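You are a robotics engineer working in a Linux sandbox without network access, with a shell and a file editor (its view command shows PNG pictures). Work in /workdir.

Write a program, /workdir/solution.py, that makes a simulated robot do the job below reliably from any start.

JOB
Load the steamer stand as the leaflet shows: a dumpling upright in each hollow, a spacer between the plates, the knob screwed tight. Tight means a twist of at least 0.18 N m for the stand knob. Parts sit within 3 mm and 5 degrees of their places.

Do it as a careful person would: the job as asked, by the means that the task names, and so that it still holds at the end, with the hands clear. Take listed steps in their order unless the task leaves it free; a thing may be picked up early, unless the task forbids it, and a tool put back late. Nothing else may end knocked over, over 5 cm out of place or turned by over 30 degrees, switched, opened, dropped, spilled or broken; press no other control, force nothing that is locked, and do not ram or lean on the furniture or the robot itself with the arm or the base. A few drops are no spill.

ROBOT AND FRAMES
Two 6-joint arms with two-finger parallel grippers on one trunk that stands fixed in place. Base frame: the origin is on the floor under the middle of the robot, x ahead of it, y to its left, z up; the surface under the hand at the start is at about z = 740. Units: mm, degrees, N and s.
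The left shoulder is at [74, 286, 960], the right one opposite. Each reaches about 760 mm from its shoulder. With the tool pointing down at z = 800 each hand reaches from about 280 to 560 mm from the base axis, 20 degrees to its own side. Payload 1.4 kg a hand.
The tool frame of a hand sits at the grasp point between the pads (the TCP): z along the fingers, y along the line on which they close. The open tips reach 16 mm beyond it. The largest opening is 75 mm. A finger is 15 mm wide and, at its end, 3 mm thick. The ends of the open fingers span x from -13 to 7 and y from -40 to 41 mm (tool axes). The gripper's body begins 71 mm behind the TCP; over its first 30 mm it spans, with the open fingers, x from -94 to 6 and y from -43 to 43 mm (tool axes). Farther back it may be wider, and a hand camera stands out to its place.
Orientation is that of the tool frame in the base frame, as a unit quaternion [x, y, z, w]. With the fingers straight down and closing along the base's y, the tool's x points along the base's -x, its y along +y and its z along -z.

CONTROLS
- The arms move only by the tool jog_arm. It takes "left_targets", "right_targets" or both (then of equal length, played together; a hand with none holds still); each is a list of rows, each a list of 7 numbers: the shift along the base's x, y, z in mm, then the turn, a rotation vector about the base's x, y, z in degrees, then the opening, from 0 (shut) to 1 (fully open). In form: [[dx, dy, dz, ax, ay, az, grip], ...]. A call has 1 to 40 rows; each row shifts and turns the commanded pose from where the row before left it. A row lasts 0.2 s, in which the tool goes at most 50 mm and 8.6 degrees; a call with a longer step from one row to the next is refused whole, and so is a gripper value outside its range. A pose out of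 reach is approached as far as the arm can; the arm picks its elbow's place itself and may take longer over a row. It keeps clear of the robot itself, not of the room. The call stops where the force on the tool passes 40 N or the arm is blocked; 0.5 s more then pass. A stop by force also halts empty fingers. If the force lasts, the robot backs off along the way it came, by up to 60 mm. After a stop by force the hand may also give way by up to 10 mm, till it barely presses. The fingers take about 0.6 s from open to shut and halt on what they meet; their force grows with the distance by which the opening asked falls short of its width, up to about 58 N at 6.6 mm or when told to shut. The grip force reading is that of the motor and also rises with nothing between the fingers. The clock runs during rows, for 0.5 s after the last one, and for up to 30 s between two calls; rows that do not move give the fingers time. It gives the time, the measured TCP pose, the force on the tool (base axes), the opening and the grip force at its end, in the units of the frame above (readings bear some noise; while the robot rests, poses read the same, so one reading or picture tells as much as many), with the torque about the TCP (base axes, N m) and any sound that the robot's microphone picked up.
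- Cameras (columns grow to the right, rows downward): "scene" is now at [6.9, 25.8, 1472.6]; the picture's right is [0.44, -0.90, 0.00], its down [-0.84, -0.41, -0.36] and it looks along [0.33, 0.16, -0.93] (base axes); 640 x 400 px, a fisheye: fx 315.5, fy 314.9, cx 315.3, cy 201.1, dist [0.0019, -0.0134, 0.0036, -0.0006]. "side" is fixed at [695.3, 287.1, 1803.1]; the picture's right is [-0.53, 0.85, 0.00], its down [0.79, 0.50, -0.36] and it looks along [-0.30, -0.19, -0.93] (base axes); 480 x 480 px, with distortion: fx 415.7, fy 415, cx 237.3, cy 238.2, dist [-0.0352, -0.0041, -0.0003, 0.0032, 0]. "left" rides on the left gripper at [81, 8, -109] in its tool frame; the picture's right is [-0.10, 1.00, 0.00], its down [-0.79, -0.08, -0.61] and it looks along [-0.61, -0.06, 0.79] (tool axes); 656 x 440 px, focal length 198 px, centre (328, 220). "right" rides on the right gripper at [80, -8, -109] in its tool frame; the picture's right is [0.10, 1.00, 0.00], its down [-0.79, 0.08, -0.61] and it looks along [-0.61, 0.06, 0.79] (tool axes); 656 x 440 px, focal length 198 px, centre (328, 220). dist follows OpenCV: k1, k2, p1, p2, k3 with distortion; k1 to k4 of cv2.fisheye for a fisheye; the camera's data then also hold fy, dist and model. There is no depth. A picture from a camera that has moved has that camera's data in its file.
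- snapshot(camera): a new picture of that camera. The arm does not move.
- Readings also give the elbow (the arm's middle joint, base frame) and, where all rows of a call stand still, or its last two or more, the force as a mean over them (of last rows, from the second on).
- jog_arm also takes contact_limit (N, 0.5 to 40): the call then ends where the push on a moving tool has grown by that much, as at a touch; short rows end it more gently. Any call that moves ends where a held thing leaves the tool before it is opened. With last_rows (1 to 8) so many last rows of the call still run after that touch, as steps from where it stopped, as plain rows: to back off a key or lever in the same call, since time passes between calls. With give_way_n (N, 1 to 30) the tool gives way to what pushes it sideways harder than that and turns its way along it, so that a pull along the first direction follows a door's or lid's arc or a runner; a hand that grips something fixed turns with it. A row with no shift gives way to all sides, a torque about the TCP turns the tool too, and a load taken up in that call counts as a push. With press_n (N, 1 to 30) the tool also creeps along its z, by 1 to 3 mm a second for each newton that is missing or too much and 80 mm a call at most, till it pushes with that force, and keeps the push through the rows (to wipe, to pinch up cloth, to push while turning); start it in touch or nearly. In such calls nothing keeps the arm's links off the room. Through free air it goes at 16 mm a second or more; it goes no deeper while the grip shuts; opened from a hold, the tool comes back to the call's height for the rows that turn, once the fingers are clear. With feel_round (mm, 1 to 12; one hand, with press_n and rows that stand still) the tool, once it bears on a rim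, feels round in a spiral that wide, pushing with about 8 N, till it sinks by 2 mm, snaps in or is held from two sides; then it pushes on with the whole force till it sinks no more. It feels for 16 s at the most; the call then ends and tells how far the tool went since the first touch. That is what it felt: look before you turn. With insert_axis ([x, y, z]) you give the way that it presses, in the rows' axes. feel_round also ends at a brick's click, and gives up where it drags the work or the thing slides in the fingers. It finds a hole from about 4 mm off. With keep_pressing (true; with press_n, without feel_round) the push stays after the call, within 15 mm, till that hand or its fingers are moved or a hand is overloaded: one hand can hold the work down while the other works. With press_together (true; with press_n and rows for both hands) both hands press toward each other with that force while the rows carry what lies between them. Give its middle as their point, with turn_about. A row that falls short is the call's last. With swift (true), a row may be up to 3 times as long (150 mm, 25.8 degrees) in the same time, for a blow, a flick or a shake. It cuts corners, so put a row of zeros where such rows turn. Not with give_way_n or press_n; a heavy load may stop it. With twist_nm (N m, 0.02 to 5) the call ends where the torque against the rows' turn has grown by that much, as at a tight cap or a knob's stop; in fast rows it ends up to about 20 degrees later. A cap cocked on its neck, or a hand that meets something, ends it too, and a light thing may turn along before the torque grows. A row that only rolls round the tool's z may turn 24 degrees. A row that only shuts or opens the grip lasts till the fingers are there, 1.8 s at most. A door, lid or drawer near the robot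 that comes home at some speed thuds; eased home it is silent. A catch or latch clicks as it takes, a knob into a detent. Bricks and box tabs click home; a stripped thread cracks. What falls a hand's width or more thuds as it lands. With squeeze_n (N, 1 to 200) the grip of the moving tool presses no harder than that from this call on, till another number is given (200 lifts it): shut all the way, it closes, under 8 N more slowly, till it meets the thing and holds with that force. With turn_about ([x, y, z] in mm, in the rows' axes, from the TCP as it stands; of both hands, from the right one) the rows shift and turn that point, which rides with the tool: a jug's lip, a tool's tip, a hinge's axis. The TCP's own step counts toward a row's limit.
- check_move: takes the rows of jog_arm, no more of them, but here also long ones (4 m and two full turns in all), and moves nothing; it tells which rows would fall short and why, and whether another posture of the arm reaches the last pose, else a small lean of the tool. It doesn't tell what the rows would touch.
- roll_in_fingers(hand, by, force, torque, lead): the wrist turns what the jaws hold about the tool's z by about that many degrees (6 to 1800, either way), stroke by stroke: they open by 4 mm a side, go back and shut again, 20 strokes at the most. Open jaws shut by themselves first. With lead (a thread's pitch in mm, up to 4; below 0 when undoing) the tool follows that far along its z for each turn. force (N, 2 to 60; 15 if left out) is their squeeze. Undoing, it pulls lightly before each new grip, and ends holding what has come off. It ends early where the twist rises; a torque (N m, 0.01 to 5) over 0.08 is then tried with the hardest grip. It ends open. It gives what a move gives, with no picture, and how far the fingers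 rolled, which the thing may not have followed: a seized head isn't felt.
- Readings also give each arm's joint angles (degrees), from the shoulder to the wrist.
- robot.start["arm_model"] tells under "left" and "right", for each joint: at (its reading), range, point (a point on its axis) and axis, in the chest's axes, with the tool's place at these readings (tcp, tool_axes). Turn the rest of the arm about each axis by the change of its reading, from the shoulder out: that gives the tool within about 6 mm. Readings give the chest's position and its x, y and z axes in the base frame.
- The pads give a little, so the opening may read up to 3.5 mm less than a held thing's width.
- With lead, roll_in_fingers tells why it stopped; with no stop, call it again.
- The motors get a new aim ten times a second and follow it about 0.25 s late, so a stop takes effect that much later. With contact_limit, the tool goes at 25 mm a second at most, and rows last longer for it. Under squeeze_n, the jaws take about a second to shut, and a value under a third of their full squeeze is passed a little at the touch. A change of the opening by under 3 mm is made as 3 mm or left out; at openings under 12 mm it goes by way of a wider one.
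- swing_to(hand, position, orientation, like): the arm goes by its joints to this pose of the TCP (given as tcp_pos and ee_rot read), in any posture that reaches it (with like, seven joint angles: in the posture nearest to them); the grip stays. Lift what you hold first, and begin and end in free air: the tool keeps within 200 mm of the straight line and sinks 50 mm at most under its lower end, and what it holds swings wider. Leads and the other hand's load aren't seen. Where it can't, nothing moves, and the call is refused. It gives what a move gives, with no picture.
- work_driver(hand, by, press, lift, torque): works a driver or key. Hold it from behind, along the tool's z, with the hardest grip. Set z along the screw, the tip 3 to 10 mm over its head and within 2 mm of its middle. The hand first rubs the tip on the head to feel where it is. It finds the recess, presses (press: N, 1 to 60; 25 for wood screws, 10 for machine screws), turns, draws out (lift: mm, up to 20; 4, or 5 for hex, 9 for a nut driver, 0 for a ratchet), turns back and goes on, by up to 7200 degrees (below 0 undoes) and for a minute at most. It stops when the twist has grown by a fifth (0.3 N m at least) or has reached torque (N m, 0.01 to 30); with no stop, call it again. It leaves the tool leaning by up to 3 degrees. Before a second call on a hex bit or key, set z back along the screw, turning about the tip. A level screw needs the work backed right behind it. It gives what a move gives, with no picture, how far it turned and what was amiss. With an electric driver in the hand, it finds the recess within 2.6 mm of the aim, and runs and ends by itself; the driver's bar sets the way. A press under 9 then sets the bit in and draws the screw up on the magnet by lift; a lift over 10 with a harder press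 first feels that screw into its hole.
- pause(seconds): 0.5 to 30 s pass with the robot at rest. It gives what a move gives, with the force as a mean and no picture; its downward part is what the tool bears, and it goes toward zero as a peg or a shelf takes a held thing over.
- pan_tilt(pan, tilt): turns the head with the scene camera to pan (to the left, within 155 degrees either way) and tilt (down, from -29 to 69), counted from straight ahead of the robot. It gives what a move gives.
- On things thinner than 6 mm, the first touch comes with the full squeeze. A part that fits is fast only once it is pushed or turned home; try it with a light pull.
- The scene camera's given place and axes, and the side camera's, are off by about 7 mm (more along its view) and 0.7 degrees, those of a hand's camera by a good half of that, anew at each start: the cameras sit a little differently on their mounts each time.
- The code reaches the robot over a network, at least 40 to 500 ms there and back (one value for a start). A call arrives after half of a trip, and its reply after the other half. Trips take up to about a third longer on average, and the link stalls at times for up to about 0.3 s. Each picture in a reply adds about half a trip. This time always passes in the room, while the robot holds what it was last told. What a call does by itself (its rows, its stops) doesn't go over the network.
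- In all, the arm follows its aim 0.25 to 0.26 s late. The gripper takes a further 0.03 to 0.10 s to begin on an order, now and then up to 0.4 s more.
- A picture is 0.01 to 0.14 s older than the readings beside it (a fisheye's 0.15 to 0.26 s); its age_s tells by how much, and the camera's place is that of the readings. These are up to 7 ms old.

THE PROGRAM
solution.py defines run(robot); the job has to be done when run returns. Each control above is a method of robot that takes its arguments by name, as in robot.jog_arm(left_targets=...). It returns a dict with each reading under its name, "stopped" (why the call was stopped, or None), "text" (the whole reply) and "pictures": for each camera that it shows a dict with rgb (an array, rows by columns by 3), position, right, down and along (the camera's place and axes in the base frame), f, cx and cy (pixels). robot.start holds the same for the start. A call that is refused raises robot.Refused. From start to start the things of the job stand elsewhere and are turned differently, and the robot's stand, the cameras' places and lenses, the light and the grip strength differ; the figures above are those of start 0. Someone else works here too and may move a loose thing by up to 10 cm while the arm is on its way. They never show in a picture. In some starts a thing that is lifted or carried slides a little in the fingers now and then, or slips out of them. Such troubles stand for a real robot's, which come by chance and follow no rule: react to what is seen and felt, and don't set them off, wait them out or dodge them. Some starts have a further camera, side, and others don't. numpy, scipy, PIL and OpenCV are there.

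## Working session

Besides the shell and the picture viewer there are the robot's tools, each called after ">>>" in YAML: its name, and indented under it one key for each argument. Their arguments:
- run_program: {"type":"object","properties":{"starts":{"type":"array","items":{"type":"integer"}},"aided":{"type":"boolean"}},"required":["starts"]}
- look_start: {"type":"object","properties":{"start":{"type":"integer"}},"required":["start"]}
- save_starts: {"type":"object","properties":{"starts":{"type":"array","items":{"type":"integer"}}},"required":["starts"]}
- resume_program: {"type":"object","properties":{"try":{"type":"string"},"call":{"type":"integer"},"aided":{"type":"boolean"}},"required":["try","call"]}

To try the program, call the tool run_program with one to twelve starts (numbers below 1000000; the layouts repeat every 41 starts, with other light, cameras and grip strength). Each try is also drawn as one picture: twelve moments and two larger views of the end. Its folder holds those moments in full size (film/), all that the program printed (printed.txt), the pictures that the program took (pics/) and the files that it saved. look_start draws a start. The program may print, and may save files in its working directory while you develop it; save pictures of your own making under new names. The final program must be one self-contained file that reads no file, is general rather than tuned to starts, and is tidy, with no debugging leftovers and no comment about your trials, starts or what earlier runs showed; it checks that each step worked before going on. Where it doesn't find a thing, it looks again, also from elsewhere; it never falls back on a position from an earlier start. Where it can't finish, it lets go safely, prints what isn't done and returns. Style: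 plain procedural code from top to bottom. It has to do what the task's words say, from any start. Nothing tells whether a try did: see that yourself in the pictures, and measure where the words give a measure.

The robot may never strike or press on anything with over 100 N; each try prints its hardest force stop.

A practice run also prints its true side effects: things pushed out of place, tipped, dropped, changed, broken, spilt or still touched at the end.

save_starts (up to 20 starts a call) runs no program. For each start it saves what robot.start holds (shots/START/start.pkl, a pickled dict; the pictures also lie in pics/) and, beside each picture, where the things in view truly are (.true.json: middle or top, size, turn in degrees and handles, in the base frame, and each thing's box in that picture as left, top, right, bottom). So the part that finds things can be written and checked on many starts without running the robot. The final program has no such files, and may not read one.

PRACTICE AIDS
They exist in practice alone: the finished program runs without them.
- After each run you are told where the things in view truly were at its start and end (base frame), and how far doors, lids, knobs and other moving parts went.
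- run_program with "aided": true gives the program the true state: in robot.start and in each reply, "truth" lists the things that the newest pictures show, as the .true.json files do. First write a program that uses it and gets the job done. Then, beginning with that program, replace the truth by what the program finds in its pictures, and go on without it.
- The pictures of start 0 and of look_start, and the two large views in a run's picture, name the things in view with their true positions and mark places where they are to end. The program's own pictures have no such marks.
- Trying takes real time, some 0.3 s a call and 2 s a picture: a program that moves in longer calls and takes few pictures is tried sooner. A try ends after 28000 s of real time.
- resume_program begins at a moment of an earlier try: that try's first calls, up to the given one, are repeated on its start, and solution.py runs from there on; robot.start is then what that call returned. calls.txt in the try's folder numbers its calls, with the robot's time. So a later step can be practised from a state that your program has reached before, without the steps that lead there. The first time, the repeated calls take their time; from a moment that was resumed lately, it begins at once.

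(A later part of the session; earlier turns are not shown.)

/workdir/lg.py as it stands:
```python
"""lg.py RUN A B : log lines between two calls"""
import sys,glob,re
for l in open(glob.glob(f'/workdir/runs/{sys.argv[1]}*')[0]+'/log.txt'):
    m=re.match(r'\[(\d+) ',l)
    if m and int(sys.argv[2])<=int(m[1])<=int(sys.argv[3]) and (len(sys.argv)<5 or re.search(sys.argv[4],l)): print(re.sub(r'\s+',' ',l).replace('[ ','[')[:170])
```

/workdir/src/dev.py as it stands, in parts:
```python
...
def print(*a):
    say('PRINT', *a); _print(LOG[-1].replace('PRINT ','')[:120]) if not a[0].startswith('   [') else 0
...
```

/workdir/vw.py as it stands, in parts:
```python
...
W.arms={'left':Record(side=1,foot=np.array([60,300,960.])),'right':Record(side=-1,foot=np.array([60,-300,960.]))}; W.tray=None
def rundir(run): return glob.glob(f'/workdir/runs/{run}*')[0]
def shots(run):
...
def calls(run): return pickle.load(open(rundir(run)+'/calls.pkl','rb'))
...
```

```bash
cd /workdir && for s in 6 7 1 3 5 12; do echo == $s; python3 lg.py 025_start$s 0 400 'STRETCH|S q3|\] T |stopped|reach'| head -24 | cut -c1-165; done
```

```text
== 6
[44 119s] STRETCH left -30.0 errors [-0.62 0.39 0.78 3.61 -0.12 0.07] foot [16.06 -6.89 -1.18] 
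[46 127s] S q3 59.6 aim 59.5 doubt 0.3 [-1.45 0.67 1. ] [0.03 -0.24 0.08] dq [-0.05 -0.65 1.19 -0.77 0.05 -0. ] 
[48 130s] S q3 45.0 aim 44.6 doubt 0.3 [-2.97 0.48 0.61] [-0.12 -0.11 0.06] dq [-0.06 -1.3 2.52 -1.31 -0.07 0.1 ] 
[50 133s] S q3 35.5 aim 35.3 doubt 0.3 [-6.37 0.38 0.56] [0.03 -0.08 -0.03] dq [-0.03 -3.3 6.52 -3.29 -0.03 -0.06] 
[52 135s] S q3 29.4 aim 28.8 doubt 0.3 [-11.81 0.06 -0.39] [-0.08 0.01 0.1 ] dq [0. -6.51 13.13 -6.6 0.04 0.12] 
[54 138s] S q3 27.1 aim 25.3 doubt 0.4 [-20.62 0.18 -14.37] [-0.09 1.82 -0.02] dq [-0.03 -7.76 17.69 -8.08 -0.1 0.04] 
[55 141s] PRINT [55] stops so far: 1 / stopped in row 5 (left hand): the arm was blocked (hand on something outside); the commanded pose is now the measured one 
[55 141s] T the left arm stopped short: stopped in row 5 (left hand): the arm was blocked (hand on something outside); the commanded pose is now the measured one 
[58 152s] STRETCH right 50.0 errors [-0.6 0.23 0.07 -2.59 -3.01 -0.42] foot [-9.54 -7.01 -1.55] 
[60 161s] S q3 58.6 aim 61.3 doubt 0.6 [-2.67 -0.64 1.09] [-0. -0.24 -0.14] dq [-0.04 -1.03 1.92 -1.13 0.08 0.06] 
[62 164s] S q3 39.8 aim 43.7 doubt 0.5 [-4.44 -0.21 0.21] [0.08 -0.02 -0.11] dq [-0.02 -2.08 4.11 -2.05 0.02 0.12] 
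[64 167s] S q3 27.1 aim 35.1 doubt 0.5 [-4.94 -0.27 -0.69] [0.12 -0.11 -0.05] dq [-0.04 -3.88 8.03 -4.25 -0.06 0.1 ] 
[66 169s] S q3 24.1 aim 31.9 doubt 0.5 [-4.26 0.68 5.71] [0.04 -0.79 0.12] dq [0.02 -5.5 10.32 -5.61 -0.09 -0.02] 
[68 172s] S q3 21.8 aim 26.6 doubt 0.5 [-7.44 0.3 -0.71] [0.08 0.03 -0.04] dq [0.02 -6.39 13.1 -6.67 -0. 0.1 ] 
[70 174s] S q3 16.5 aim 24.1 doubt 0.5 [-0.84 -0.1 1.16] [0.08 -0.22 -0.09] dq [-0.01 -3.16 6.32 -3.36 0.03 0.11] 
[70 174s] T the right arm cannot reach [504. 229. 835.] 
== 7
[44 112s] STRETCH left -25.0 errors [-0.3 0.33 0.44 2.01 -1.16 -1.27] foot [9.68 -0.27 -1.32] 
[46 124s] S q3 60.5 aim 60.9 doubt 0.2 [-1.3 -0.28 1.25] [-0.04 -0.18 -0.06] dq [0.01 -0.58 0.96 -0.56 -0.06 -0. ] 
[48 127s] S q3 45.0 aim 43.9 doubt 0.2 [-1.93 -0.18 0.79] [-0.05 -0.15 0.02] dq [0.01 -0.97 1.85 -1.02 -0. 0.06] 
[50 130s] S q3 35.3 aim 34.4 doubt 0.2 [-2.58 -0.36 0.76] [-0.11 -0.11 -0.01] dq [0.01 -1.61 3.13 -1.63 -0.07 0.08] 
[52 132s] S q3 30.8 aim 29.2 doubt 0.2 [-3.88 -0.09 0.6 ] [0.04 -0.14 0.04] dq [0.03 -2.71 5.41 -2.83 0.08 0. ] 
[54 134s] S q3 27.0 aim 25.8 doubt 0.2 [-5.9 0.07 0.28] [0.04 -0.07 0.04] dq [0.01 -4.3 8.65 -4.4 0.07 -0. ] 
[56 136s] S q3 19.4 aim 21.3 doubt 0.3 [-11.71 -0.11 -0.54] [-0.01 -0.17 -0.08] dq [0. -9.68 19.82 -10.28 -0.07 -0.04] 
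[58 138s] S q3 -0.1 aim 18.3 doubt inf [0. -0. 0.] [0. 0. 0.] dq [-0. -13.21 27.05 -13.83 0. 0. ] 
[60 144s] S q3 27.1 aim 29.2 doubt 0.2 [-5.25 -0.46 2.21] [-0.04 -0.3 -0.07] dq [0.02 -4.36 8.46 -4.38 -0.06 0.01] 
[62 147s] PRINT [62] left hand out of reach, approached as far as the arm can: row 2 (row 2: joint 3 at its end (1 is at the shoulder); short by 14.0 mm and 1.0 degr
== 1
[44 124s] STRETCH left 35.0 errors [0.17 0.49 0.2 0.51 0.01 2.56] foot [1.98 3.43 -1.47] 
[46 129s] S q3 60.0 aim 58.8 doubt 2.2 [0.05 1.29 1.35] [-0.07 0.23 0. ] dq [-0.15 0.04 -0.57 0.77 -0.16 -0.03] 
[48 132s] S q3 43.9 aim 44.0 doubt inf [0. -0. 0.] [0. -0. 0.] dq [-0. -0. -0. 0. -0. -0.] 
[50 134s] S q3 35.1 aim 34.5 doubt inf [0. -0. 0.] [-0. -0. -0.] dq [-0. -0. -0. 0. -0. -0.] 
[52 136s] S q3 30.1 aim 29.3 doubt inf [0. 0. 0.] [-0. -0. 0.] dq [-0. -0. -0. 0. -0. -0.] 
[54 139s] S q3 26.8 aim 25.9 doubt inf [0. 0. 0.] [0. -0. 0.] dq [-0. -0. -0. 0. 0. 0.] 
[56 141s] S q3 23.0 aim 21.2 doubt inf [0. 0. 0.] [-0. 0. -0.] dq [-0. -0. -0. 0. 0. -0.] 
[58 143s] S q3 22.5 aim 18.3 doubt 1.7 [-0.91 1.02 -0.27] [-0.09 0.35 -0.01] dq [-0.12 0.29 -0.76 0.82 -0.16 -0.01] 
[60 146s] S q3 30.0 aim 31.2 doubt 2.4 [0.54 2.41 -0.34] [-0.7 0.47 0.09] dq [-0.38 1.75 -3.78 2.51 -0.65 0.38] 
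[63 154s] STRETCH right 5.0 errors [0.15 0.38 0.59 3.07 1.3 0.65] foot [12.91 3.6 -2.84] 
[65 161s] S q3 60.3 aim 58.9 doubt 0.4 [-0.79 -0.14 -1.09] [0.01 0.1 -0.1 ] dq [0. -0.07 0.31 -0.14 0.08 0.06] 
[67 164s] S q3 45.5 aim 43.8 doubt 0.5 [-2.21 0.05 -1.46] [-0. 0.17 0.02] dq [0. -0.59 1.39 -0.63 -0.01 -0.02] 
[69 167s] S q3 35.9 aim 34.2 doubt 0.5 [-4.79 -0.13 -2.04] [-0.04 0.09 -0.09] dq [0.01 -2.19 4.79 -2.5 0.11 0.03] 
[71 170s] S q3 31.2 aim 29.0 doubt 1.0 [-7.91 -0.19 -2.37] [0.05 0.33 0.04] dq [-0.04 -3.91 8.16 -3.92 -0.09 -0.01] 
[73 172s] S q3 25.7 aim 23.8 doubt 0.4 [-15.85 -0.88 -4.83] [-0.03 0.6 -0.01] dq [-0.08 -8.26 17.32 -8.45 -0.03 -0.07] 
[75 174s] S q3 27.7 aim 21.3 doubt 0.5 [-16.02 -0.58 -7.95] [-0. 0.85 -0.02] dq [-0.06 -7.03 15.58 -7.68 -0.03 -0.04] 
[77 177s] S q3 25.2 aim 18.3 doubt 0.8 [-6.5 -0.26 11.04] [0.04 -2.28 0.25] dq [-0.08 -9.43 17.96 -10.82 -0.25 -0.2 ] 
[79 181s] S q3 28.8 aim 28.8 doubt 0.6 [-9.09 0.03 -3.17] [0.01 0.15 -0.1 ] dq [0.02 -5.12 10.87 -5.6 0.09 0.07] 
[129 295s] PRINT [129] stopped in row 2 (left hand): the held thing left the tool; the commanded pose is now the measured one 
[129 295s] T the left arm stopped short: stopped in row 2 (left hand): the held thing left the tool; the commanded pose is now the measured one 
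[137 312s] PRINT [137] stopped in row 2 (left hand): the held thing left the tool; the commanded pose is now the measured one 
[137 312s] T the left arm stopped short: stopped in row 2 (left hand): the held thing left the tool; the commanded pose is now the measured one 
[145 325s] PRINT [145] stopped in row 2 (left hand): the held thing left the tool; the commanded pose is now the measured one 
[145 325s] T the left arm stopped short: stopped in row 2 (left hand): the held thing left the tool; the commanded pose is now the measured one 
== 3
[44 119s] STRETCH left 40.0 errors [0.29 -0.28 0.61 0.09 0.15 3.06] foot [4.01 2.35 -0.64] 
[46 124s] S q3 60.3 aim 58.7 doubt 2.1 [-1.27 0.72 0.44] [-0.36 0.2 -0.24] dq [-0.21 -0.27 0.28 0.2 -0.57 0.02] 
[48 127s] S q3 44.9 aim 43.4 doubt inf [0. 0. 0.] [-0. 0. 0.] dq [0. -0. -0. 0.01 -0. -0. ] 
[50 129s] S q3 34.6 aim 35.0 doubt inf [0. 0. 0.] [-0. 0. 0.] dq [-0. -0. -0. 0.01 -0. -0. ] 
[52 131s] S q3 30.0 aim 28.7 doubt inf [0. 0. 0.] [0. 0. -0.] dq [0. -0. -0. 0.01 -0. -0. ] 
[54 133s] S q3 25.0 aim 25.3 doubt inf [0. 0. 0.] [0. -0. 0.] dq [0. -0. -0. 0.01 -0. -0. ] 
[56 135s] S q3 24.0 aim 20.9 doubt inf [0. 0. 0.] [-0. 0. 0.] dq [0. -0. -0. 0.01 0. 0. ] 
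[58 137s] S q3 16.1 aim 18.3 doubt inf [0. 0. 0.] [0. -0. 0.] dq [0. 0. -0. 0.01 -0. -0. ] 
[60 139s] S q3 29.6 aim 30.6 doubt inf [0. 0. 0.] [0. 0. 0.] dq [-0. -0. -0. 0.01 0. -0. ] 
[63 147s] STRETCH right 5.0 errors [0.44 -0.12 -0.18 1.36 2.12 -0. ] foot [2.48 2.83 -2.6 ] 
[65 153s] S q3 60.8 aim 59.5 doubt 0.2 [-1.77 -0.25 -0.26] [0.04 -0.01 -0.05] dq [-0.03 -0.48 1.02 -0.55 -0. 0.05] 
[67 157s] S q3 44.7 aim 43.9 doubt 0.3 [-1.88 0.32 -0.52] [0.11 0.07 0.05] dq [-0. -0.67 1.4 -0.66 -0.11 0.05] 
[69 159s] S q3 36.2 aim 35.2 doubt 0.2 [-2.1 0.66 -0.48] [0.12 0.01 -0.12] dq [0.06 -1.11 2.32 -1.2 0.08 0.2 ] 
[71 161s] S q3 30.5 aim 29.9 doubt 0.3 [-2.13 0.17 -0.64] [0.08 -0.02 0.02] dq [-0.01 -1.52 3.23 -1.72 -0.07 0.06] 
[73 164s] S q3 26.6 aim 24.4 doubt 0.3 [-2.53 0.55 -0.49] [0.1 0.05 -0.11] dq [0.05 -2.06 4.24 -2.13 0.07 0.17] 
[75 166s] S q3 23.2 aim 21.8 doubt 0.3 [-0.64 0.41 6.27] [0. -1. -0.04] dq [0.04 -3.74 6.82 -4.08 0.06 0.06] 
[77 168s] S q3 20.8 aim 18.3 doubt 0.3 [-3.78 0.04 -0.73] [0.08 0.04 -0.02] dq [-0.01 -4.17 8.6 -4.38 -0.05 0.07] 
[79 171s] S q3 28.9 aim 31.5 doubt 0.3 [-2.83 0.58 -2.21] [0.04 0.14 -0.11] dq [0.07 -1.76 3.96 -2.06 0.12 0.14] 
[110 231s] T the plate has left the fingers 
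[151 319s] PRINT [151] stopped in row 2 (left hand): the held thing left the tool; the commanded pose is now the measured one 
[151 319s] T the left arm stopped short: stopped in row 2 (left hand): the held thing left the tool; the commanded pose is now the measured one 
[161 337s] PRINT [161] stopped in row 2 (left hand): the held thing left the tool; the commanded pose is now the measured one 
[161 337s] T the left arm stopped short: stopped in row 2 (left hand): the held thing left the tool; the commanded pose is now the measured one 
[170 354s] PRINT [170] stopped in row 2 (left hand): the held thing left the tool; the commanded pose is now the measured one 
== 5
[44 126s] STRETCH left -25.0 errors [0.01 0.43 0.69 -1.26 -0.89 -0.94] foot [-2.4 1.73 0.14] 
[46 135s] S q3 61.3 aim 59.3 doubt 0.2 [-1.24 0.81 1.19] [0.03 -0.14 -0.06] dq [-0.09 -0.53 0.86 -0.47 -0.1 -0.11] 
[48 139s] S q3 45.1 aim 44.2 doubt 0.2 [-1.47 0.52 0.96] [0.03 -0.09 0.03] dq [-0.04 -0.74 1.32 -0.66 0.01 -0.03] 
[50 142s] S q3 35.9 aim 34.8 doubt 0.2 [-0.8 1.25 2.44] [0.14 -0.17 0.11] dq [-0.07 -0.82 1.21 -0.54 0.11 -0.09] 
[52 146s] S q3 29.3 aim 28.2 doubt 0.2 [-0.63 1.62 1.48] [0.07 -0.1 -0.01] dq [-0.15 -0.74 1.23 -0.58 -0.09 -0.15] 
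[54 149s] S q3 25.9 aim 24.7 doubt 0.2 [-0.98 0.93 1.42] [0. -0.03 -0. ] dq [-0.09 -0.99 1.71 -0.73 -0.07 -0.06] 
[56 152s] S q3 21.4 aim 19.6 doubt 0.2 [-0.57 0.95 1.73] [-0.03 0.05 0.07] dq [-0.09 -0.54 0.66 -0.07 -0.03 0.01] 
[58 155s] S q3 20.1 aim 19.5 doubt 0.2 [-1.79 0.98 -1.95] [0.03 0.29 -0.08] dq [-0.1 -1.35 3.01 -1.36 -0.13 -0.13] 
[60 158s] S q3 30.0 aim 30.2 doubt 0.2 [-1.19 1.75 0.44] [0.08 -0.02 0.07] dq [-0.14 -0.9 1.72 -0.83 -0. -0.1 ] 
[63 172s] STRETCH right 25.0 errors [0.04 0. 0.34 2.13 1.65 -4.3 ] foot [7.96 8.4 -4.49] 
[65 179s] S q3 60.7 aim 58.7 doubt 0.2 [-2.41 1. 0.86] [0.03 0.01 0.27] dq [0.04 -0.74 1.23 -0.47 -0.2 -0.11] 
[67 183s] S q3 45.1 aim 43.3 doubt 0.2 [-2.57 0.23 0.89] [0.02 -0.04 0.01] dq [0.01 -1.12 2.04 -0.96 -0.01 0.01] 
[69 186s] S q3 37.2 aim 34.7 doubt 0.2 [-3.98 0.03 0.37] [-0.02 0.06 0.06] dq [-0.01 -1.92 3.73 -1.73 -0.04 -0.06] 
[71 189s] S q3 29.2 aim 28.1 doubt 0.2 [-6.87 -1.52 -0.1 ] [-0.05 0.08 -0.18] dq [-0.11 -4.2 8.43 -4.13 0.09 -0. ] 
[73 192s] S q3 26.9 aim 24.7 doubt 0.2 [-9.37 -0.5 -2.63] [-0.02 0.4 0.06] dq [-0.06 -5.36 11.11 -5.33 -0.08 -0.09] 
[75 195s] S q3 22.4 aim 19.7 doubt 0.2 [-10.8 -0.38 3.77] [-0.06 -0.65 -0.08] dq [-0.02 -9.12 17.96 -9.48 0.08 -0.01] 
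[77 198s] S q3 25.1 aim 19.6 doubt 0.2 [-9.88 -0.5 -0.8 ] [-0.06 0.12 -0.03] dq [-0.04 -6.57 13.33 -6.63 0.03 -0.05] 
[79 201s] S q3 30.9 aim 30.5 doubt 0.2 [-6.17 -0.59 -0.92] [-0.02 0.12 -0.11] dq [-0.04 -3.47 7.11 -3.5 0.07 0.03] 
[131 318s] PRINT [131] stopped in row 2 (left hand): the held thing left the tool; the commanded pose is now the measured one 
[131 318s] T the left arm stopped short: stopped in row 2 (left hand): the held thing left the tool; the commanded pose is now the measured one 
[140 333s] PRINT [140] stopped in row 2 (left hand): the held thing left the tool; the commanded pose is now the measured one 
[140 333s] T the left arm stopped short: stopped in row 2 (left hand): the held thing left the tool; the commanded pose is now the measured one 
[149 348s] PRINT [149] stopped in row 2 (left hand): the held thing left the tool; the commanded pose is now the measured one 
[149 348s] T the left arm stopped short: stopped in row 2 (left hand): the held thing left the tool; the commanded pose is now the measured one 
== 12
[44 124s] STRETCH left 35.0 errors [0.17 0.49 0.2 0.51 0.01 2.56] foot [1.98 3.43 -1.47] 
[46 129s] S q3 60.0 aim 58.8 doubt 2.2 [0.05 1.29 1.35] [-0.07 0.23 0. ] dq [-0.15 0.04 -0.57 0.77 -0.16 -0.03] 
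[48 132s] S q3 43.9 aim 44.0 doubt inf [0. -0. 0.] [0. -0. 0.] dq [-0. -0. -0. 0. -0. -0.] 
[50 134s] S q3 35.1 aim 34.5 doubt inf [0. -0. 0.] [-0. -0. -0.] dq [-0. -0. -0. 0. -0. -0.] 
[52 136s] S q3 30.1 aim 29.3 doubt inf [0. 0. 0.] [-0. -0. 0.] dq [-0. -0. -0. 0. -0. -0.] 
[54 139s] S q3 26.8 aim 25.9 doubt inf [0. 0. 0.] [0. -0. 0.] dq [-0. -0. -0. 0. 0. 0.] 
[56 141s] S q3 23.0 aim 21.2 doubt inf [0. 0. 0.] [-0. 0. -0.] dq [-0. -0. -0. 0. 0. -0.] 
[58 143s] S q3 22.5 aim 18.3 doubt 1.7 [-0.91 1.02 -0.27] [-0.09 0.35 -0.01] dq [-0.12 0.29 -0.76 0.82 -0.16 -0.01] 
[60 146s] S q3 30.0 aim 31.2 doubt 2.4 [0.54 2.41 -0.34] [-0.7 0.47 0.09] dq [-0.38 1.75 -3.78 2.51 -0.65 0.38] 
[63 154s] STRETCH right 5.0 errors [0.15 0.38 0.59 3.07 1.3 0.65] foot [12.91 3.6 -2.84] 
[65 161s] S q3 60.3 aim 58.9 doubt 0.4 [-0.79 -0.14 -1.09] [0.01 0.1 -0.1 ] dq [0. -0.07 0.31 -0.14 0.08 0.06] 
[67 164s] S q3 45.5 aim 43.8 doubt 0.5 [-2.21 0.05 -1.46] [-0. 0.17 0.02] dq [0. -0.59 1.39 -0.63 -0.01 -0.02] 
[69 167s] S q3 35.9 aim 34.2 doubt 0.5 [-4.79 -0.13 -2.04] [-0.04 0.09 -0.09] dq [0.01 -2.19 4.79 -2.5 0.11 0.03] 
[71 170s] S q3 31.2 aim 29.0 doubt 1.0 [-7.91 -0.19 -2.37] [0.05 0.33 0.04] dq [-0.04 -3.91 8.16 -3.92 -0.09 -0.01] 
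[73 172s] S q3 25.7 aim 23.8 doubt 0.4 [-15.85 -0.88 -4.83] [-0.03 0.6 -0.01] dq [-0.08 -8.26 17.32 -8.45 -0.03 -0.07] 
[75 174s] S q3 27.7 aim 21.3 doubt 0.5 [-16.02 -0.58 -7.95] [-0. 0.85 -0.02] dq [-0.06 -7.03 15.58 -7.68 -0.03 -0.04] 
[77 177s] S q3 25.2 aim 18.3 doubt 0.8 [-6.5 -0.26 11.04] [0.04 -2.28 0.25] dq [-0.08 -9.43 17.96 -10.82 -0.25 -0.2 ] 
[79 181s] S q3 28.8 aim 28.8 doubt 0.6 [-9.09 0.03 -3.17] [0.01 0.15 -0.1 ] dq [0.02 -5.12 10.87 -5.6 0.09 0.07] 
[129 295s] PRINT [129] stopped in row 2 (left hand): the held thing left the tool; the commanded pose is now the measured one 
[129 295s] T the left arm stopped short: stopped in row 2 (left hand): the held thing left the tool; the commanded pose is now the measured one 
[137 312s] PRINT [137] stopped in row 2 (left hand): the held thing left the tool; the commanded pose is now the measured one 
[137 312s] T the left arm stopped short: stopped in row 2 (left hand): the held thing left the tool; the commanded pose is now the measured one 
[145 325s] PRINT [145] stopped in row 2 (left hand): the held thing left the tool; the commanded pose is now the measured one 
[145 325s] T the left arm stopped short: stopped in row 2 (left hand): the held thing left the tool; the commanded pose is now the measured one 
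```

```bash
cd /workdir && for s in 1 3 5 12; do echo == $s; python3 lg.py 025_start$s 130 400 'closing|in hand d|DROP|\] T |FETCH d|\] grip'| head -28 | cut -c1-150; done
```

```text
== 1
[131 298s] FETCH dumpling [320.85 -24.32 744. ] left tilt -0 pick -50 cost 8.9 
[137 312s] T the left arm stopped short: stopped in row 2 (left hand): the held thing left the tool; the commanded pose is now the measured one 
[139 315s] FETCH dumpling [319.45 -23.64 744. ] left tilt -0 pick -50 cost 9.3 
[145 325s] T the left arm stopped short: stopped in row 2 (left hand): the held thing left the tool; the commanded pose is now the measured one 
[147 328s] FETCH dumpling [387.47 -29.46 744. ] left tilt 12 pick -70 cost 9.2 
[153 341s] T the left arm stopped short: stopped in row 2 (left hand): the held thing left the tool; the commanded pose is now the measured one 
[155 345s] FETCH dumpling [385.22 -27.36 744. ] left tilt 12 pick -70 cost 9.2 
[161 354s] T the left arm stopped short: stopped in row 2 (left hand): the held thing left the tool; the commanded pose is now the measured one 
== 3
[141 298s] FETCH dumpling [446.03 10.87 744. ] left tilt 12 pick -60 cost 9.0 
[149 317s] closing 35.5 36.5 0.0 
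[150 318s] closing 30.7 31.2 3.0 
[151 319s] T the left arm stopped short: stopped in row 2 (left hand): the held thing left the tool; the commanded pose is now the measured one 
[153 323s] FETCH dumpling [444.71 11.45 744. ] left tilt -0 pick -110 cost 10.2 
[160 336s] closing 35.5 33.7 1.7 
[161 337s] T the left arm stopped short: stopped in row 2 (left hand): the held thing left the tool; the commanded pose is now the measured one 
[163 340s] FETCH dumpling [444.33 11.31 744. ] left tilt 24 pick -70 cost 11.1 
[169 353s] closing 35.5 35.3 0.1 
[170 354s] T the left arm stopped short: stopped in row 2 (left hand): the held thing left the tool; the commanded pose is now the measured one 
[172 357s] FETCH dumpling [446.06 9.14 744. ] left tilt 12 pick -50 cost 9.1 
[178 368s] closing 35.5 35.5 0.2 
[179 369s] closing 30.7 30.8 1.1 
[180 371s] T the left arm stopped short: stopped in row 2 (left hand): the held thing left the tool; the commanded pose is now the measured one 
[182 374s] FETCH dumpling [447.73 10.08 744. ] left tilt 24 pick -60 cost 11.3 
[200 429s] FETCH dumpling [450.45 9.83 744. ] left tilt 24 pick -60 cost 11.4 
[219 497s] FETCH dumpling [450.34 10.07 744. ] left tilt 24 pick -60 cost 11.4 
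[290 755s] T the right arm stopped short: out of reach 
== 5
[130 317s] closing 35.5 35.5 0.4 
[131 318s] T the left arm stopped short: stopped in row 2 (left hand): the held thing left the tool; the commanded pose is now the measured one 
[133 321s] FETCH dumpling [376.83 47.69 744. ] left tilt -0 pick -60 cost 9.2 
[139 332s] closing 35.5 35.5 0.0 
[140 333s] T the left arm stopped short: stopped in row 2 (left hand): the held thing left the tool; the commanded pose is now the measured one 
[142 336s] FETCH dumpling [377.62 47.86 744. ] left tilt -0 pick -60 cost 8.7 
[148 346s] closing 35.5 35.5 0.2 
[149 348s] T the left arm stopped short: stopped in row 2 (left hand): the held thing left the tool; the commanded pose is now the measured one 
[151 351s] FETCH dumpling [378.04 46.1 744. ] left tilt -0 pick -60 cost 8.5 
[157 361s] closing 35.5 35.5 0.7 
[158 362s] T the left arm stopped short: stopped in row 2 (left hand): the held thing left the tool; the commanded pose is now the measured one 
[160 366s] FETCH dumpling [378.86 45.88 744. ] left tilt 24 pick -60 cost 10.9 
[166 378s] closing 35.5 35.5 0.4 
[167 379s] T the left arm stopped short: stopped in row 2 (left hand): the held thing left the tool; the commanded pose is now the measured one 
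== 12
[131 298s] FETCH dumpling [320.85 -24.32 744. ] left tilt -0 pick -50 cost 8.9 
[137 312s] T the left arm stopped short: stopped in row 2 (left hand): the held thing left the tool; the commanded pose is now the measured one 
[139 315s] FETCH dumpling [319.45 -23.64 744. ] left tilt -0 pick -50 cost 9.3 
[145 325s] T the left arm stopped short: stopped in row 2 (left hand): the held thing left the tool; the commanded pose is now the measured one 
[147 328s] FETCH dumpling [387.47 -29.46 744. ] left tilt 12 pick -70 cost 9.2 
[153 341s] T the left arm stopped short: stopped in row 2 (left hand): the held thing left the tool; the commanded pose is now the measured one 
[155 345s] FETCH dumpling [385.22 -27.36 744. ] left tilt 12 pick -70 cost 9.2 
[161 354s] T the left arm stopped short: stopped in row 2 (left hand): the held thing left the tool; the commanded pose is now the measured one 
```

```bash
cd /workdir && sed -i "s|glob.glob(f'/workdir/runs/{sys.argv\[1\]}\*')\[0\]|sorted(glob.glob(f'/workdir/runs/{sys.argv[1]}*'))[0]|" lg.py && sed -i "s|return glob.glob(f'/workdir/runs/{run}\*')\[0\]|return sorted(glob.glob(f'/workdir/runs/{run}*'))[0]|" vw.py && cat gr.py; python3 lg.py 025_start1 100 400 'closing|in hand d|DROP|\] T |FETCH d|\] grip' | cut -c1-130 | head -40; cat > /tmp/a.py <<'E'
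import sys; sys.path.insert(0,'/workdir')
import vw
for run,a,b in (('025_start3',147,153),('025_start3',158,163),('025_start3',177,182),('025_start12',127,131),('025_start5',128,133)):
    C=vw.calls(run); print(run)
    for n in range(a,b):
        k,kw,r=C[n]
        if k=='jog_arm': print(' ',n,len(kw['left_targets']),'ask %.1f'%(75*kw['left_targets'][-1][-1]),kw.get('squeeze_n'),'t %.2f'%r['time'],r['left_width'],r['left_finger_force'],r['stopped'] and r['stopped'][:20])
        else: print(' ',n,k,'t %.2f'%r['time'],r['left_width'],r['left_finger_force'])
E
python3 /tmp/a.py
```

```text
import sys,pickle,glob,numpy as np
for run in sys.argv[1:]:
    C=pickle.load(open(glob.glob(f'/workdir/runs/{run}')[0]+'/calls.pkl','rb'))
    print(run)
    prev={'left':1,'right':1}; sq={'left':200,'right':200}; t=0
    for n,(k,kw,r) in enumerate(C):
        if k!='jog_arm' or r=='refused':
            if r!='refused': t=r.get('time',t)
            continue
        h='left' if 'left_targets' in kw else 'right'
        g=kw[h+'_targets'][-1][6]*75; sq[h]=kw.get('squeeze_n',sq[h])
        if g<prev[h]-8 and g<39 and prev[h]>46 and (sq[h]<8 or g>28):
            s=''; m=n; t0=t
            while m<len(C) and m<n+9:
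                k2,kw2,r2=C[m]
                if k2=='jog_arm' and h+'_targets' in kw2:
                    if kw2[h+'_targets'][-1][6]*75>g+5: break
                    s+=' %.1f/%.1f%s(%.1f)'%(r2[h+'_width'],r2[h+'_finger_force'],'!' if r2['stopped'] else '',r2['time']-t0)
                m+=1
            print(' ',n,h[0],'%.0f>%.0f sq%g'%(prev[h],g,sq[h]),s[:100])
        prev[h]=g; t=r['time']
[110 239s] grip [1.24 -0.38 2.74] 21.7 38.9 
[129 279s] FETCH dumpling [431.14 -92.79 744. ] right tilt 12 pick 70 cost 9.4 
[136 301s] T the right arm stopped short: stopped in row 2 (right hand): the held thing left the tool; the commanded pose is now t
[138 304s] FETCH dumpling [431.76 -95.1 744. ] right tilt -0 pick 60 cost 9.2 
[144 314s] closing 35.5 35.3 1.1 
[145 316s] T the right arm stopped short: stopped in row 2 (right hand): the held thing left the tool; the commanded pose is now t
[147 319s] FETCH dumpling [363.53 -94.86 744. ] left tilt 12 pick -50 cost 10.0 
[156 346s] closing 35.5 36.5 0.1 
[157 347s] closing 30.7 31.2 3.2 
[158 348s] T the left arm stopped short: stopped in row 2 (left hand): the held thing left the tool; the commanded pose is now the
[160 351s] FETCH dumpling [363.34 -94.54 744. ] left tilt 12 pick -50 cost 10.0 
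[185 432s] T the dumpling is not where it was 
[186 435s] FETCH dumpling [431.66 -94.57 744. ] left tilt 24 pick -60 cost 10.8 
[194 452s] closing 35.5 35.5 0.7 
[195 452s] T the left arm stopped short: stopped in row 2 (left hand): the held thing left the tool; the commanded pose is now the
[197 456s] FETCH dumpling [431.27 -92.27 744. ] right tilt -0 pick 70 cost 8.3 
[208 487s] closing 35.5 35.5 0.7 
[209 488s] T the right arm stopped short: stopped in row 2 (right hand): the held thing left the tool; the commanded pose is now t
[211 491s] FETCH dumpling [430.48 -95.9 744. ] right tilt 12 pick 60 cost 9.0 
[217 501s] closing 35.5 35.7 0.1 
[218 502s] T the right arm stopped short: stopped in row 2 (right hand): the held thing left the tool; the commanded pose is now t
[220 506s] FETCH dumpling [431.4 -96.84 744. ] right tilt -0 pick 60 cost 8.2 
[237 540s] closing 35.5 35.9 0.0 
[238 542s] closing 30.7 31.0 0.0 
[240 544s] closing 27.5 25.8 2.3 
[241 544s] grip [-0.89 0. 1.64] 25.8 2.3 
[241 544s] in hand dumpling False [-4.62 1.39] [0. 0. 0.] 25.8 2.3 T [-0.9 -4.4 5.6] tilt 0 
[243 547s] in hand dumpling False [3.17 -1.18] [0. 0. 0.] 25.8 2.6 T [-0.9 -4.7 5.3] tilt 0 
[245 551s] in hand dumpling False [-14.47 1.34] [0. 0. 0.] 25.8 2.8 T [-4.4 -1.6 5.8] tilt 0 
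[271 624s] T the dumpling is not where it was 
025_start3
  147 6 ask 50.0 None t 314.70 49.8 0.0 None
  148 2 ask 35.5 200 t 315.80 33.5 1.0 None
  149 1 ask 35.5 None t 317.20 36.5 0.0 None
  150 2 ask 30.7 None t 318.40 31.2 3.0 None
  151 2 ask 27.5 None t 319.40 26.8 8.2 stopped in row 2 (le
  152 2 ask 40.8 None t 320.50 40.8 0.0 None
025_start3
  158 7 ask 50.0 None t 333.90 49.8 0.1 None
  159 2 ask 35.5 None t 335.00 33.8 1.7 None
  160 1 ask 35.5 None t 335.90 33.7 1.7 None
  161 2 ask 30.7 None t 337.00 30.4 0.1 stopped in row 2 (le
  162 2 ask 44.4 None t 338.10 44.3 0.1 None
025_start3
  177 6 ask 50.0 None t 367.20 50.5 0.2 None
  178 2 ask 35.5 None t 368.30 35.5 0.2 None
  179 2 ask 30.7 None t 369.40 30.8 1.1 None
  180 2 ask 27.5 None t 370.60 27.6 0.0 stopped in row 2 (le
  181 2 ask 41.6 None t 371.90 41.6 0.0 None
025_start12
  127 6 ask 50.0 None t 291.40 49.9 0.0 None
  128 6 ask 50.0 None t 293.30 49.9 0.0 None
  129 2 ask 35.5 200 t 294.60 34.2 1.8 stopped in row 2 (le
  130 2 ask 48.2 None t 295.80 48.3 0.1 None
025_start5
  128 6 ask 50.0 None t 313.50 49.6 0.1 None
  129 2 ask 35.5 200 t 314.90 33.7 1.3 None
  130 1 ask 35.5 None t 316.60 35.5 0.4 None
  131 2 ask 30.7 None t 317.90 30.7 4.9 stopped in row 2 (le
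  132 2 ask 44.7 None t 319.10 44.8 0.1 None
```

```bash
cd /workdir && python3 gr.py 016_start0 023_start1 023_start4 023_start24 024_start7 024_start3 024_start2 024_start14 2>&1 | cut -c1-110
```

```text
016_start0
  11 r 50>0 sq3  31.3/4.2(2.0) 31.3/4.5(2.8) 31.3/4.0(5.4) 31.3/4.4(23.8) 31.3/4.9(26.1) 31.3/4.1(27.7)
  32 r 50>0 sq3  31.3/3.7(1.9) 31.3/3.3(2.7) 31.3/3.6(5.3) 31.3/2.8(14.4) 31.3/3.3(16.8) 31.3/3.9(18.3)
  54 r 50>0 sq3  32.0/3.5(2.0) 32.0/3.7(2.8) 32.0/3.3(5.2) 32.0/3.5(9.8) 32.0/3.5(11.8) 32.0/3.6(13.5)
  77 r 50>0 sq3  31.3/4.5(2.0) 31.3/4.6(2.7) 31.3/4.2(5.2) 31.3/4.7(10.0) 31.3/4.4(12.2) 31.3/4.5(13.7)
  150 r 50>0 sq3  31.6/2.6(1.9) 32.0/4.2(2.7) 32.0/3.6(5.1) 32.0/3.4(10.8) 32.0/4.1(13.1) 32.0/3.9(14.7)
  169 r 50>0 sq3  30.9/5.0(2.0) 30.9/4.2(2.8) 30.9/4.3(5.6) 30.9/4.0(17.3) 30.9/4.4(19.7) 30.9/4.2(21.2)
  190 r 50>0 sq3  31.6/5.7(2.2) 31.3/3.5(2.9) 31.3/4.3(5.6) 31.3/4.5(16.5) 31.3/4.0(17.5) 31.3/4.2(19.9)
  214 l 50>0 sq3  31.3/4.0(1.9) 31.3/3.5(2.7) 31.3/3.6(5.5) 31.3/4.0(9.6) 31.3/3.7(12.0) 31.3/4.2(13.8)
  288 r 50>0 sq3  30.9/3.7(2.0) 30.9/4.1(2.8) 30.9/3.7(5.4) 30.9/4.0(10.7) 30.9/4.4(13.2) 30.9/4.7(14.6)
  309 r 50>0 sq3  32.0/2.5(2.0) 32.0/3.6(2.8) 32.0/3.8(5.4) 32.0/3.4(12.9) 32.0/3.3(15.2) 32.0/3.6(17.0)
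  330 r 50>0 sq3  31.3/4.4(2.0) 31.3/4.4(2.8) 31.3/4.3(5.4) 31.3/3.8(12.0) 31.3/4.4(14.4) 31.3/4.4(16.0)
  353 r 50>0 sq3  31.6/4.5(2.0) 31.6/4.6(2.7) 31.6/4.0(5.3) 31.6/4.1(10.7) 31.3/4.6(13.2) 31.6/4.3(14.8)
023_start1
  44 r 75>36 sq200  35.9/0.0(3.3) 35.9/0.0(10.8) 35.9/0.0(13.4) 35.9/0.1(16.5) 12.2/0.1(17.6) 7.4/40.3(18.5) 7
  63 l 75>38 sq200  38.0/0.0(1.1) 38.0/0.0(5.7) 38.0/0.1(8.4) 38.0/0.0(9.8) 38.0/0.0(12.7) 38.0/0.0(14.6) 21.9
  134 r 50>0 sq3  37.4/0.1(1.1) 31.5/3.8(2.0) 31.4/3.5(2.9) 31.4/2.7(5.9) 31.4/3.4(9.6) 31.4/3.3(12.5)
  154 r 50>0 sq3  36.3/3.5(1.3) 32.1/2.7(2.2) 32.1/2.5(3.1) 32.1/2.2(5.9) 32.1/2.7(16.8) 32.1/2.6(19.2)
  172 r 50>0 sq3  38.2/0.1(1.1) 31.9/2.7(2.0) 31.9/2.8(2.9) 31.9/3.2(6.0) 31.9/2.8(13.1) 31.9/2.5(15.7)
  190 r 50>0 sq3  37.2/0.9(1.1) 31.9/6.2(2.0) 31.4/4.0(2.9) 31.4/4.1(3.8) 31.4/3.3(6.8) 31.4/3.7(11.9)
  283 r 50>0 sq3  37.0/0.1(1.1) 31.0/3.5(2.0) 31.0/3.2(2.9) 31.0/3.5(5.8) 31.0/3.0(13.7) 31.0/3.0(16.4)
  301 r 50>0 sq3  36.9/0.0(1.1) 31.0/4.4(1.9) 30.8/3.6(2.8) 30.8/4.0(5.9) 30.8/3.0(10.7) 30.8/3.0(13.1)
  319 r 50>0 sq3  34.4/3.1(1.5) 30.8/4.0(2.4) 30.8/3.4(3.3) 30.8/3.9(6.4) 30.8/3.7(10.8) 30.8/3.7(13.4)
  339 r 50>0 sq3  37.0/1.4(1.3) 31.4/5.9(2.2) 31.2/4.3(3.0) 31.2/3.2(5.8) 31.2/3.8(16.9) 31.2/3.8(18.6)
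  454 r 50>0 sq3  37.4/0.1(1.1) 31.4/3.7(2.0) 31.2/2.9(2.9) 31.2/2.9(5.9) 31.2/2.7(13.3) 31.2/2.7(15.7)
  472 r 50>0 sq3  35.1/5.8(1.4) 31.2/3.4(2.3) 31.0/3.3(3.2) 31.0/3.9(5.9) 31.0/3.3(12.0) 31.0/3.4(14.3)
  492 r 50>0 sq3  37.0/0.7(1.2) 31.7/6.2(2.0) 31.2/3.7(3.0) 31.2/3.6(3.8) 31.2/3.1(7.0) 31.2/3.8(12.6)
  511 r 50>0 sq3  37.2/1.3(1.2) 31.5/3.7(2.2) 31.4/4.4(3.1) 31.4/3.4(6.3) 31.4/4.0(14.6) 31.4/3.8(16.9)
023_start4
  44 l 75>38 sq200  38.1/0.0(3.6) 38.1/0.1(7.9) 38.1/0.0(10.8) 38.1/0.1(12.6) 21.9/36.1(13.7) 21.9/36.7(14.7) 
  74 l 50>0 sq3  37.2/2.2(1.2) 31.5/5.5(2.1) 30.9/3.7(3.1) 30.9/4.0(4.1) 30.9/4.3(7.2) 30.9/4.2(19.3) 30.9/3.9
  94 l 50>0 sq3  35.1/5.5(1.4) 30.6/3.1(2.4) 30.9/3.1(3.3) 30.9/3.5(6.5) 0.0/11.8!(11.0)
  113 l 50>0 sq3  36.9/0.0(1.3) 30.9/3.5(2.3) 30.9/3.3(3.2) 30.9/3.4(6.3) 30.9/3.2(11.2) 30.9/3.0(13.9)
023_start24
  44 l 75>36 sq200  36.1/0.0(2.8) 36.1/0.1(9.3) 36.1/0.0(12.0) 36.1/0.0(15.6) 15.2/0.0(16.6) 7.4/47.5(17.4) 7.
  92 l 50>0 sq3  36.8/0.1(1.0) 31.7/10.3(1.8) 30.6/3.8(2.5) 30.6/3.8(3.3) 30.6/3.6(6.0) 30.6/3.7(16.5)
  112 r 50>0 sq3  35.2/5.9(1.5) 30.8/3.3(2.3) 30.8/4.0(3.1) 30.8/3.2(5.6) 30.8/3.4(14.7) 30.8/3.6(17.4)
  130 r 50>0 sq3  37.0/0.1(0.9) 32.4/12.7(1.7) 30.8/4.3(2.5) 30.8/4.4(3.3) 10.3/0.0!(6.3)
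  148 r 50>0 sq3  36.8/0.4(1.0) 30.1/7.6(2.4) 24.4/13.1(3.7) 23.9/6.9(5.0) 23.9/6.6(5.9)
024_start7
  44 l 75>36 sq200  36.0/0.1(3.9) 36.0/0.0(10.1) 36.0/0.0(12.5) 36.0/0.0(15.1) 15.8/0.1(16.1) 7.3/46.6(16.9) 7
  94 r 50>30 sq4  37.3/1.1(1.1) 31.7/5.9(1.9) 31.4/4.2(2.6) 31.4/4.9(5.5) 31.4/4.3(17.7) 31.4/4.4(20.3)
  114 r 50>30 sq4  37.3/0.0(0.9) 31.7/6.1(1.7) 31.4/4.0(2.5) 31.4/4.1(5.2) 31.4/3.3(16.8) 31.4/3.1(19.7)
  134 l 50>30 sq4  37.3/2.7(1.1) 32.0/8.1(1.9) 31.4/4.7(2.7) 31.4/4.4(5.5) 31.4/4.5(8.8) 31.4/4.2(11.5)
  153 r 50>30 sq4  37.3/8.6(1.2) 31.4/4.0(2.0) 31.4/3.7(4.5) 31.4/4.0(9.4) 31.4/4.4(12.1) 31.4/4.2(13.9)
  208 l 50>38 sq4  38.0/0.1(1.0) 38.0/0.1(5.0) 38.0/0.0(7.1) 38.0/0.1(9.3) 38.0/0.2(11.9) 38.0/0.1(13.7) 21.8/
  242 r 50>30 sq4  37.3/0.6(1.0) 31.4/4.7(1.8) 31.0/4.1(4.7) 31.0/3.9(9.3) 31.0/4.3(12.1) 31.0/4.0(14.8)
  259 r 50>30 sq4  37.0/0.0(1.0) 29.4/8.9(2.0) 30.0/0.0(4.5)
  283 r 50>30 sq4  38.0/0.0(1.1) 29.0/0.5(1.8)
  303 r 50>30 sq4  37.3/0.0(1.0) 31.4/0.1(1.8)
  343 r 50>30 sq4  38.3/0.1(1.0) 29.4/0.9(1.8)
  381 r 50>30 sq4  38.3/0.2(1.0) 29.4/0.5(1.8)
  430 r 50>30 sq4  37.3/0.1(1.0) 28.7/1.1(1.8)
  474 r 50>30 sq4  37.6/0.1(1.2) 28.7/1.2(1.9)
  494 r 50>30 sq4  37.6/0.1(1.0) 29.0/0.7(1.8)
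  514 r 50>30 sq4  37.0/0.2(1.1) 30.7/0.0(1.9)
024_start3
  44 l 75>36 sq200  36.0/0.0(4.1) 36.0/0.0(9.7) 36.0/0.1(12.5) 36.0/0.1(15.4) 12.0/0.1(16.5) 7.3/41.1(17.3) 7.
  93 l 50>30 sq4  37.6/3.4(1.1) 32.0/7.6(2.0) 31.4/4.4(2.9) 31.4/3.8(6.1) 31.4/3.7(11.2) 31.4/4.2(14.0)
  111 l 50>30 sq4  37.7/1.6(1.0) 31.8/4.6(2.0) 31.7/3.8(2.9) 31.7/3.6(6.1) 31.7/4.1(17.1) 31.7/4.4(18.4)
  130 l 50>30 sq4  37.6/3.7(1.1) 31.7/6.5(2.0) 31.2/4.9(2.9) 31.2/4.2(6.0) 31.2/4.4(12.3) 31.2/4.4(14.9)
  152 l 50>30 sq4  37.4/1.7(1.4) 31.6/3.9(2.3) 31.6/4.2(3.2) 31.6/3.5(6.3) 31.6/4.3(12.2) 31.6/4.0(15.1)
  166 r 75>36 sq200  36.0/0.0(1.1) 36.0/0.0(8.1) 36.0/0.0(10.8) 36.0/0.0(12.7) 21.2/2.6(13.8) 20.5/17.1(14.7) 
  269 l 50>30 sq4  37.4/2.1(1.1) 31.4/4.3(2.0) 31.4/3.7(5.0) 31.4/4.1(10.3) 31.4/3.5(13.1) 31.4/3.9(15.2)
  286 l 50>30 sq4  39.4/0.1(1.1) 30.8/7.7(2.3) 30.2/4.2!(4.3) 30.2/5.0(5.6) 30.2/5.2(14.5) 30.2/4.6(17.2) 30.2
  308 r 50>30 sq4  37.9/0.1(1.1) 31.7/2.7(2.0) 31.7/3.4(2.9) 31.8/3.4(5.7) 31.8/3.3(10.6) 31.8/3.2(13.5)
  330 r 50>30 sq4  37.1/1.9(1.1) 31.8/7.4(1.9) 31.1/4.0(2.8) 31.1/3.9(5.8) 31.1/4.0(12.4) 31.1/4.1(15.2)
  400 l 50>30 sq4  38.2/0.1(1.1) 32.2/11.4(2.0) 29.8/0.0!(2.7)
  410 l 50>30 sq4  36.7/0.0(1.2) 31.0/3.9(2.1) 30.7/4.0(4.6) 30.7/3.7(11.5) 30.7/3.5(14.4) 30.7/3.1(16.7)
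  479 l 50>30 sq4  33.8/0.0(1.6) 28.6/2.1(2.5) 28.6/2.2(5.2) 28.6/2.5(12.1) 28.6/2.0(14.8) 28.6/2.2(16.8)
024_start2
  44 l 75>36 sq200  35.8/0.1(3.8) 35.8/0.0(10.7) 35.8/0.0(13.4) 35.8/0.1(16.8) 10.9/0.0(17.9) 7.4/44.4(18.7) 7
  98 r 50>30 sq4  34.9/4.2(1.2) 31.0/3.1(2.0) 31.0/3.2(4.7) 31.0/3.4(12.2) 31.0/3.2(14.7) 31.0/3.7(16.5)
  115 r 50>30 sq4  38.1/0.1(1.1) 32.0/3.4(1.8) 31.7/3.3(2.7) 31.7/3.5(5.1) 31.7/2.9(10.8) 31.7/3.2(13.5)
  135 r 50>30 sq4  37.8/0.1(1.0) 31.4/5.7(1.9) 31.0/3.8(4.9) 31.0/3.8(9.0) 31.0/4.1(11.7) 31.0/4.4(13.5)
  154 r 50>30 sq4  37.4/0.1(1.0) 31.4/4.8(1.9) 31.4/3.9(4.6) 31.4/4.3(26.3) 31.4/3.7(28.9) 31.4/3.2(30.8)
  266 r 50>30 sq4  37.8/0.9(1.0) 31.7/4.1(1.8) 31.7/4.2(2.6) 31.7/3.8(5.5) 31.7/3.8(15.8) 31.7/3.9(18.7)
  288 r 50>30 sq4  37.8/1.0(1.0) 31.7/3.9(1.9) 31.7/4.6(2.7) 31.7/3.6(5.6) 31.7/3.8(15.2) 31.7/3.9(17.7)
  308 r 50>30 sq4  37.8/0.4(1.0) 31.7/3.7(1.8) 31.7/3.9(2.6) 31.7/3.8(5.4) 31.7/4.2(10.4) 31.7/3.7(12.8)
  326 r 50>30 sq4  37.1/3.1(1.0) 31.4/2.8(1.8) 31.4/3.1(4.7) 31.4/3.4(9.5) 31.7/3.1(12.1) 31.4/3.1(14.5)
  396 r 50>30 sq4  37.4/2.0(1.0) 32.0/6.1(1.9) 31.4/4.2(2.7) 31.4/4.0(5.2) 31.4/4.1(9.0) 31.4/3.8(11.6)
  418 r 50>30 sq4  38.4/0.0(1.0) 32.6/3.6(1.8) 32.3/3.0(2.7) 32.3/3.6(5.9) 32.3/3.1(14.1) 32.3/3.5(16.5)
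  436 r 50>30 sq4  38.1/0.1(1.0) 31.7/6.5(1.8) 31.4/3.6(2.7) 31.4/3.8(5.4) 31.4/3.7(11.9) 31.4/3.3(14.3)
  454 r 50>30 sq4  37.4/1.1(1.1) 32.0/4.9(1.9) 31.7/4.2(2.7) 31.7/3.8(5.6) 31.7/4.0(11.5) 31.7/3.8(14.2)
024_start14
  44 l 75>36 sq200  35.9/0.1(3.7) 35.9/0.0(9.5) 35.9/0.1(12.0) 35.9/0.0(15.8) 35.9/0.0(18.5) 35.9/0.1(22.4) 16
  96 l 50>30 sq4  35.9/7.9(1.6) 31.3/4.0(2.4) 31.3/4.5(5.5) 31.3/4.5(10.4) 31.3/4.2(12.9) 31.3/4.3(14.8)
  113 l 50>30 sq4  37.3/3.2(1.2) 31.6/3.7(2.1) 31.6/4.1(2.9) 31.6/3.7(6.1) 31.6/3.8(13.0) 31.6/4.1(15.4)
  132 l 50>30 sq4  35.4/3.3(1.3) 31.6/3.8(2.1) 31.6/3.1(3.0) 31.6/3.3(5.5) 31.6/3.6(10.4) 31.6/3.9(12.9)
  154 r 50>30 sq4  37.0/0.0(1.1) 31.3/5.4(1.9) 31.1/3.4(4.4) 31.1/4.0(9.2) 31.1/3.7(11.5) 31.1/3.9(13.2)
  226 l 50>30 sq4  37.0/0.1(1.1) 31.1/3.7(1.9) 30.8/3.5(4.5) 30.8/3.6(12.0) 30.8/3.5(14.4) 30.8/3.1(16.3)
  243 l 50>30 sq4  35.9/4.2(1.3) 31.9/3.3(2.2) 31.9/3.8(3.1) 31.9/3.6(5.7) 31.9/3.7(14.6) 31.9/3.1(16.9)
  264 r 50>30 sq4  37.3/0.1(1.1) 31.3/3.7(2.0) 31.3/4.4(4.8) 31.3/3.9(10.2) 31.3/4.3(13.0) 31.3/4.0(15.2)
  281 r 50>30 sq4  38.1/0.0(1.0) 31.9/5.5(1.9) 31.6/4.0(2.7) 31.6/4.0(5.4) 31.6/4.3(11.3) 31.6/3.8(14.1)
  353 l 50>30 sq4  37.5/0.1(1.0) 31.3/4.7(1.9) 31.3/4.4(4.6) 31.3/3.7(10.3) 31.3/3.6(12.8) 31.3/3.9(14.6)
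  374 l 50>30 sq4  37.5/1.0(1.1) 31.6/3.1(2.0) 31.3/3.3(2.8) 31.3/3.3(5.7) 31.3/4.1(8.2) 31.3/3.6(10.4)
  393 r 50>30 sq4  37.8/0.1(1.1) 31.6/3.1(2.0) 31.9/2.8(2.9) 31.9/3.4(5.3) 31.9/3.7(14.4) 31.9/3.7(16.6)
  415 l 50>30 sq4  37.5/0.4(1.1) 31.1/1.8(2.2) 31.1/2.9(5.1) 31.1/2.7(7.0) 31.1/2.4(9.3) 31.1/2.4(11.4)
  433 r 50>30 sq4  37.3/2.0(1.0) 31.3/5.7(1.9) 31.3/4.3(4.6) 31.3/4.1(10.5) 31.3/4.4(12.7) 31.3/4.5(16.4)
  452 r 50>30 sq4  35.9/3.3(1.3) 32.1/3.0(2.1) 32.1/2.8(3.0) 32.1/3.1(5.4) 32.1/2.8(11.9) 32.1/3.4(14.7)
```

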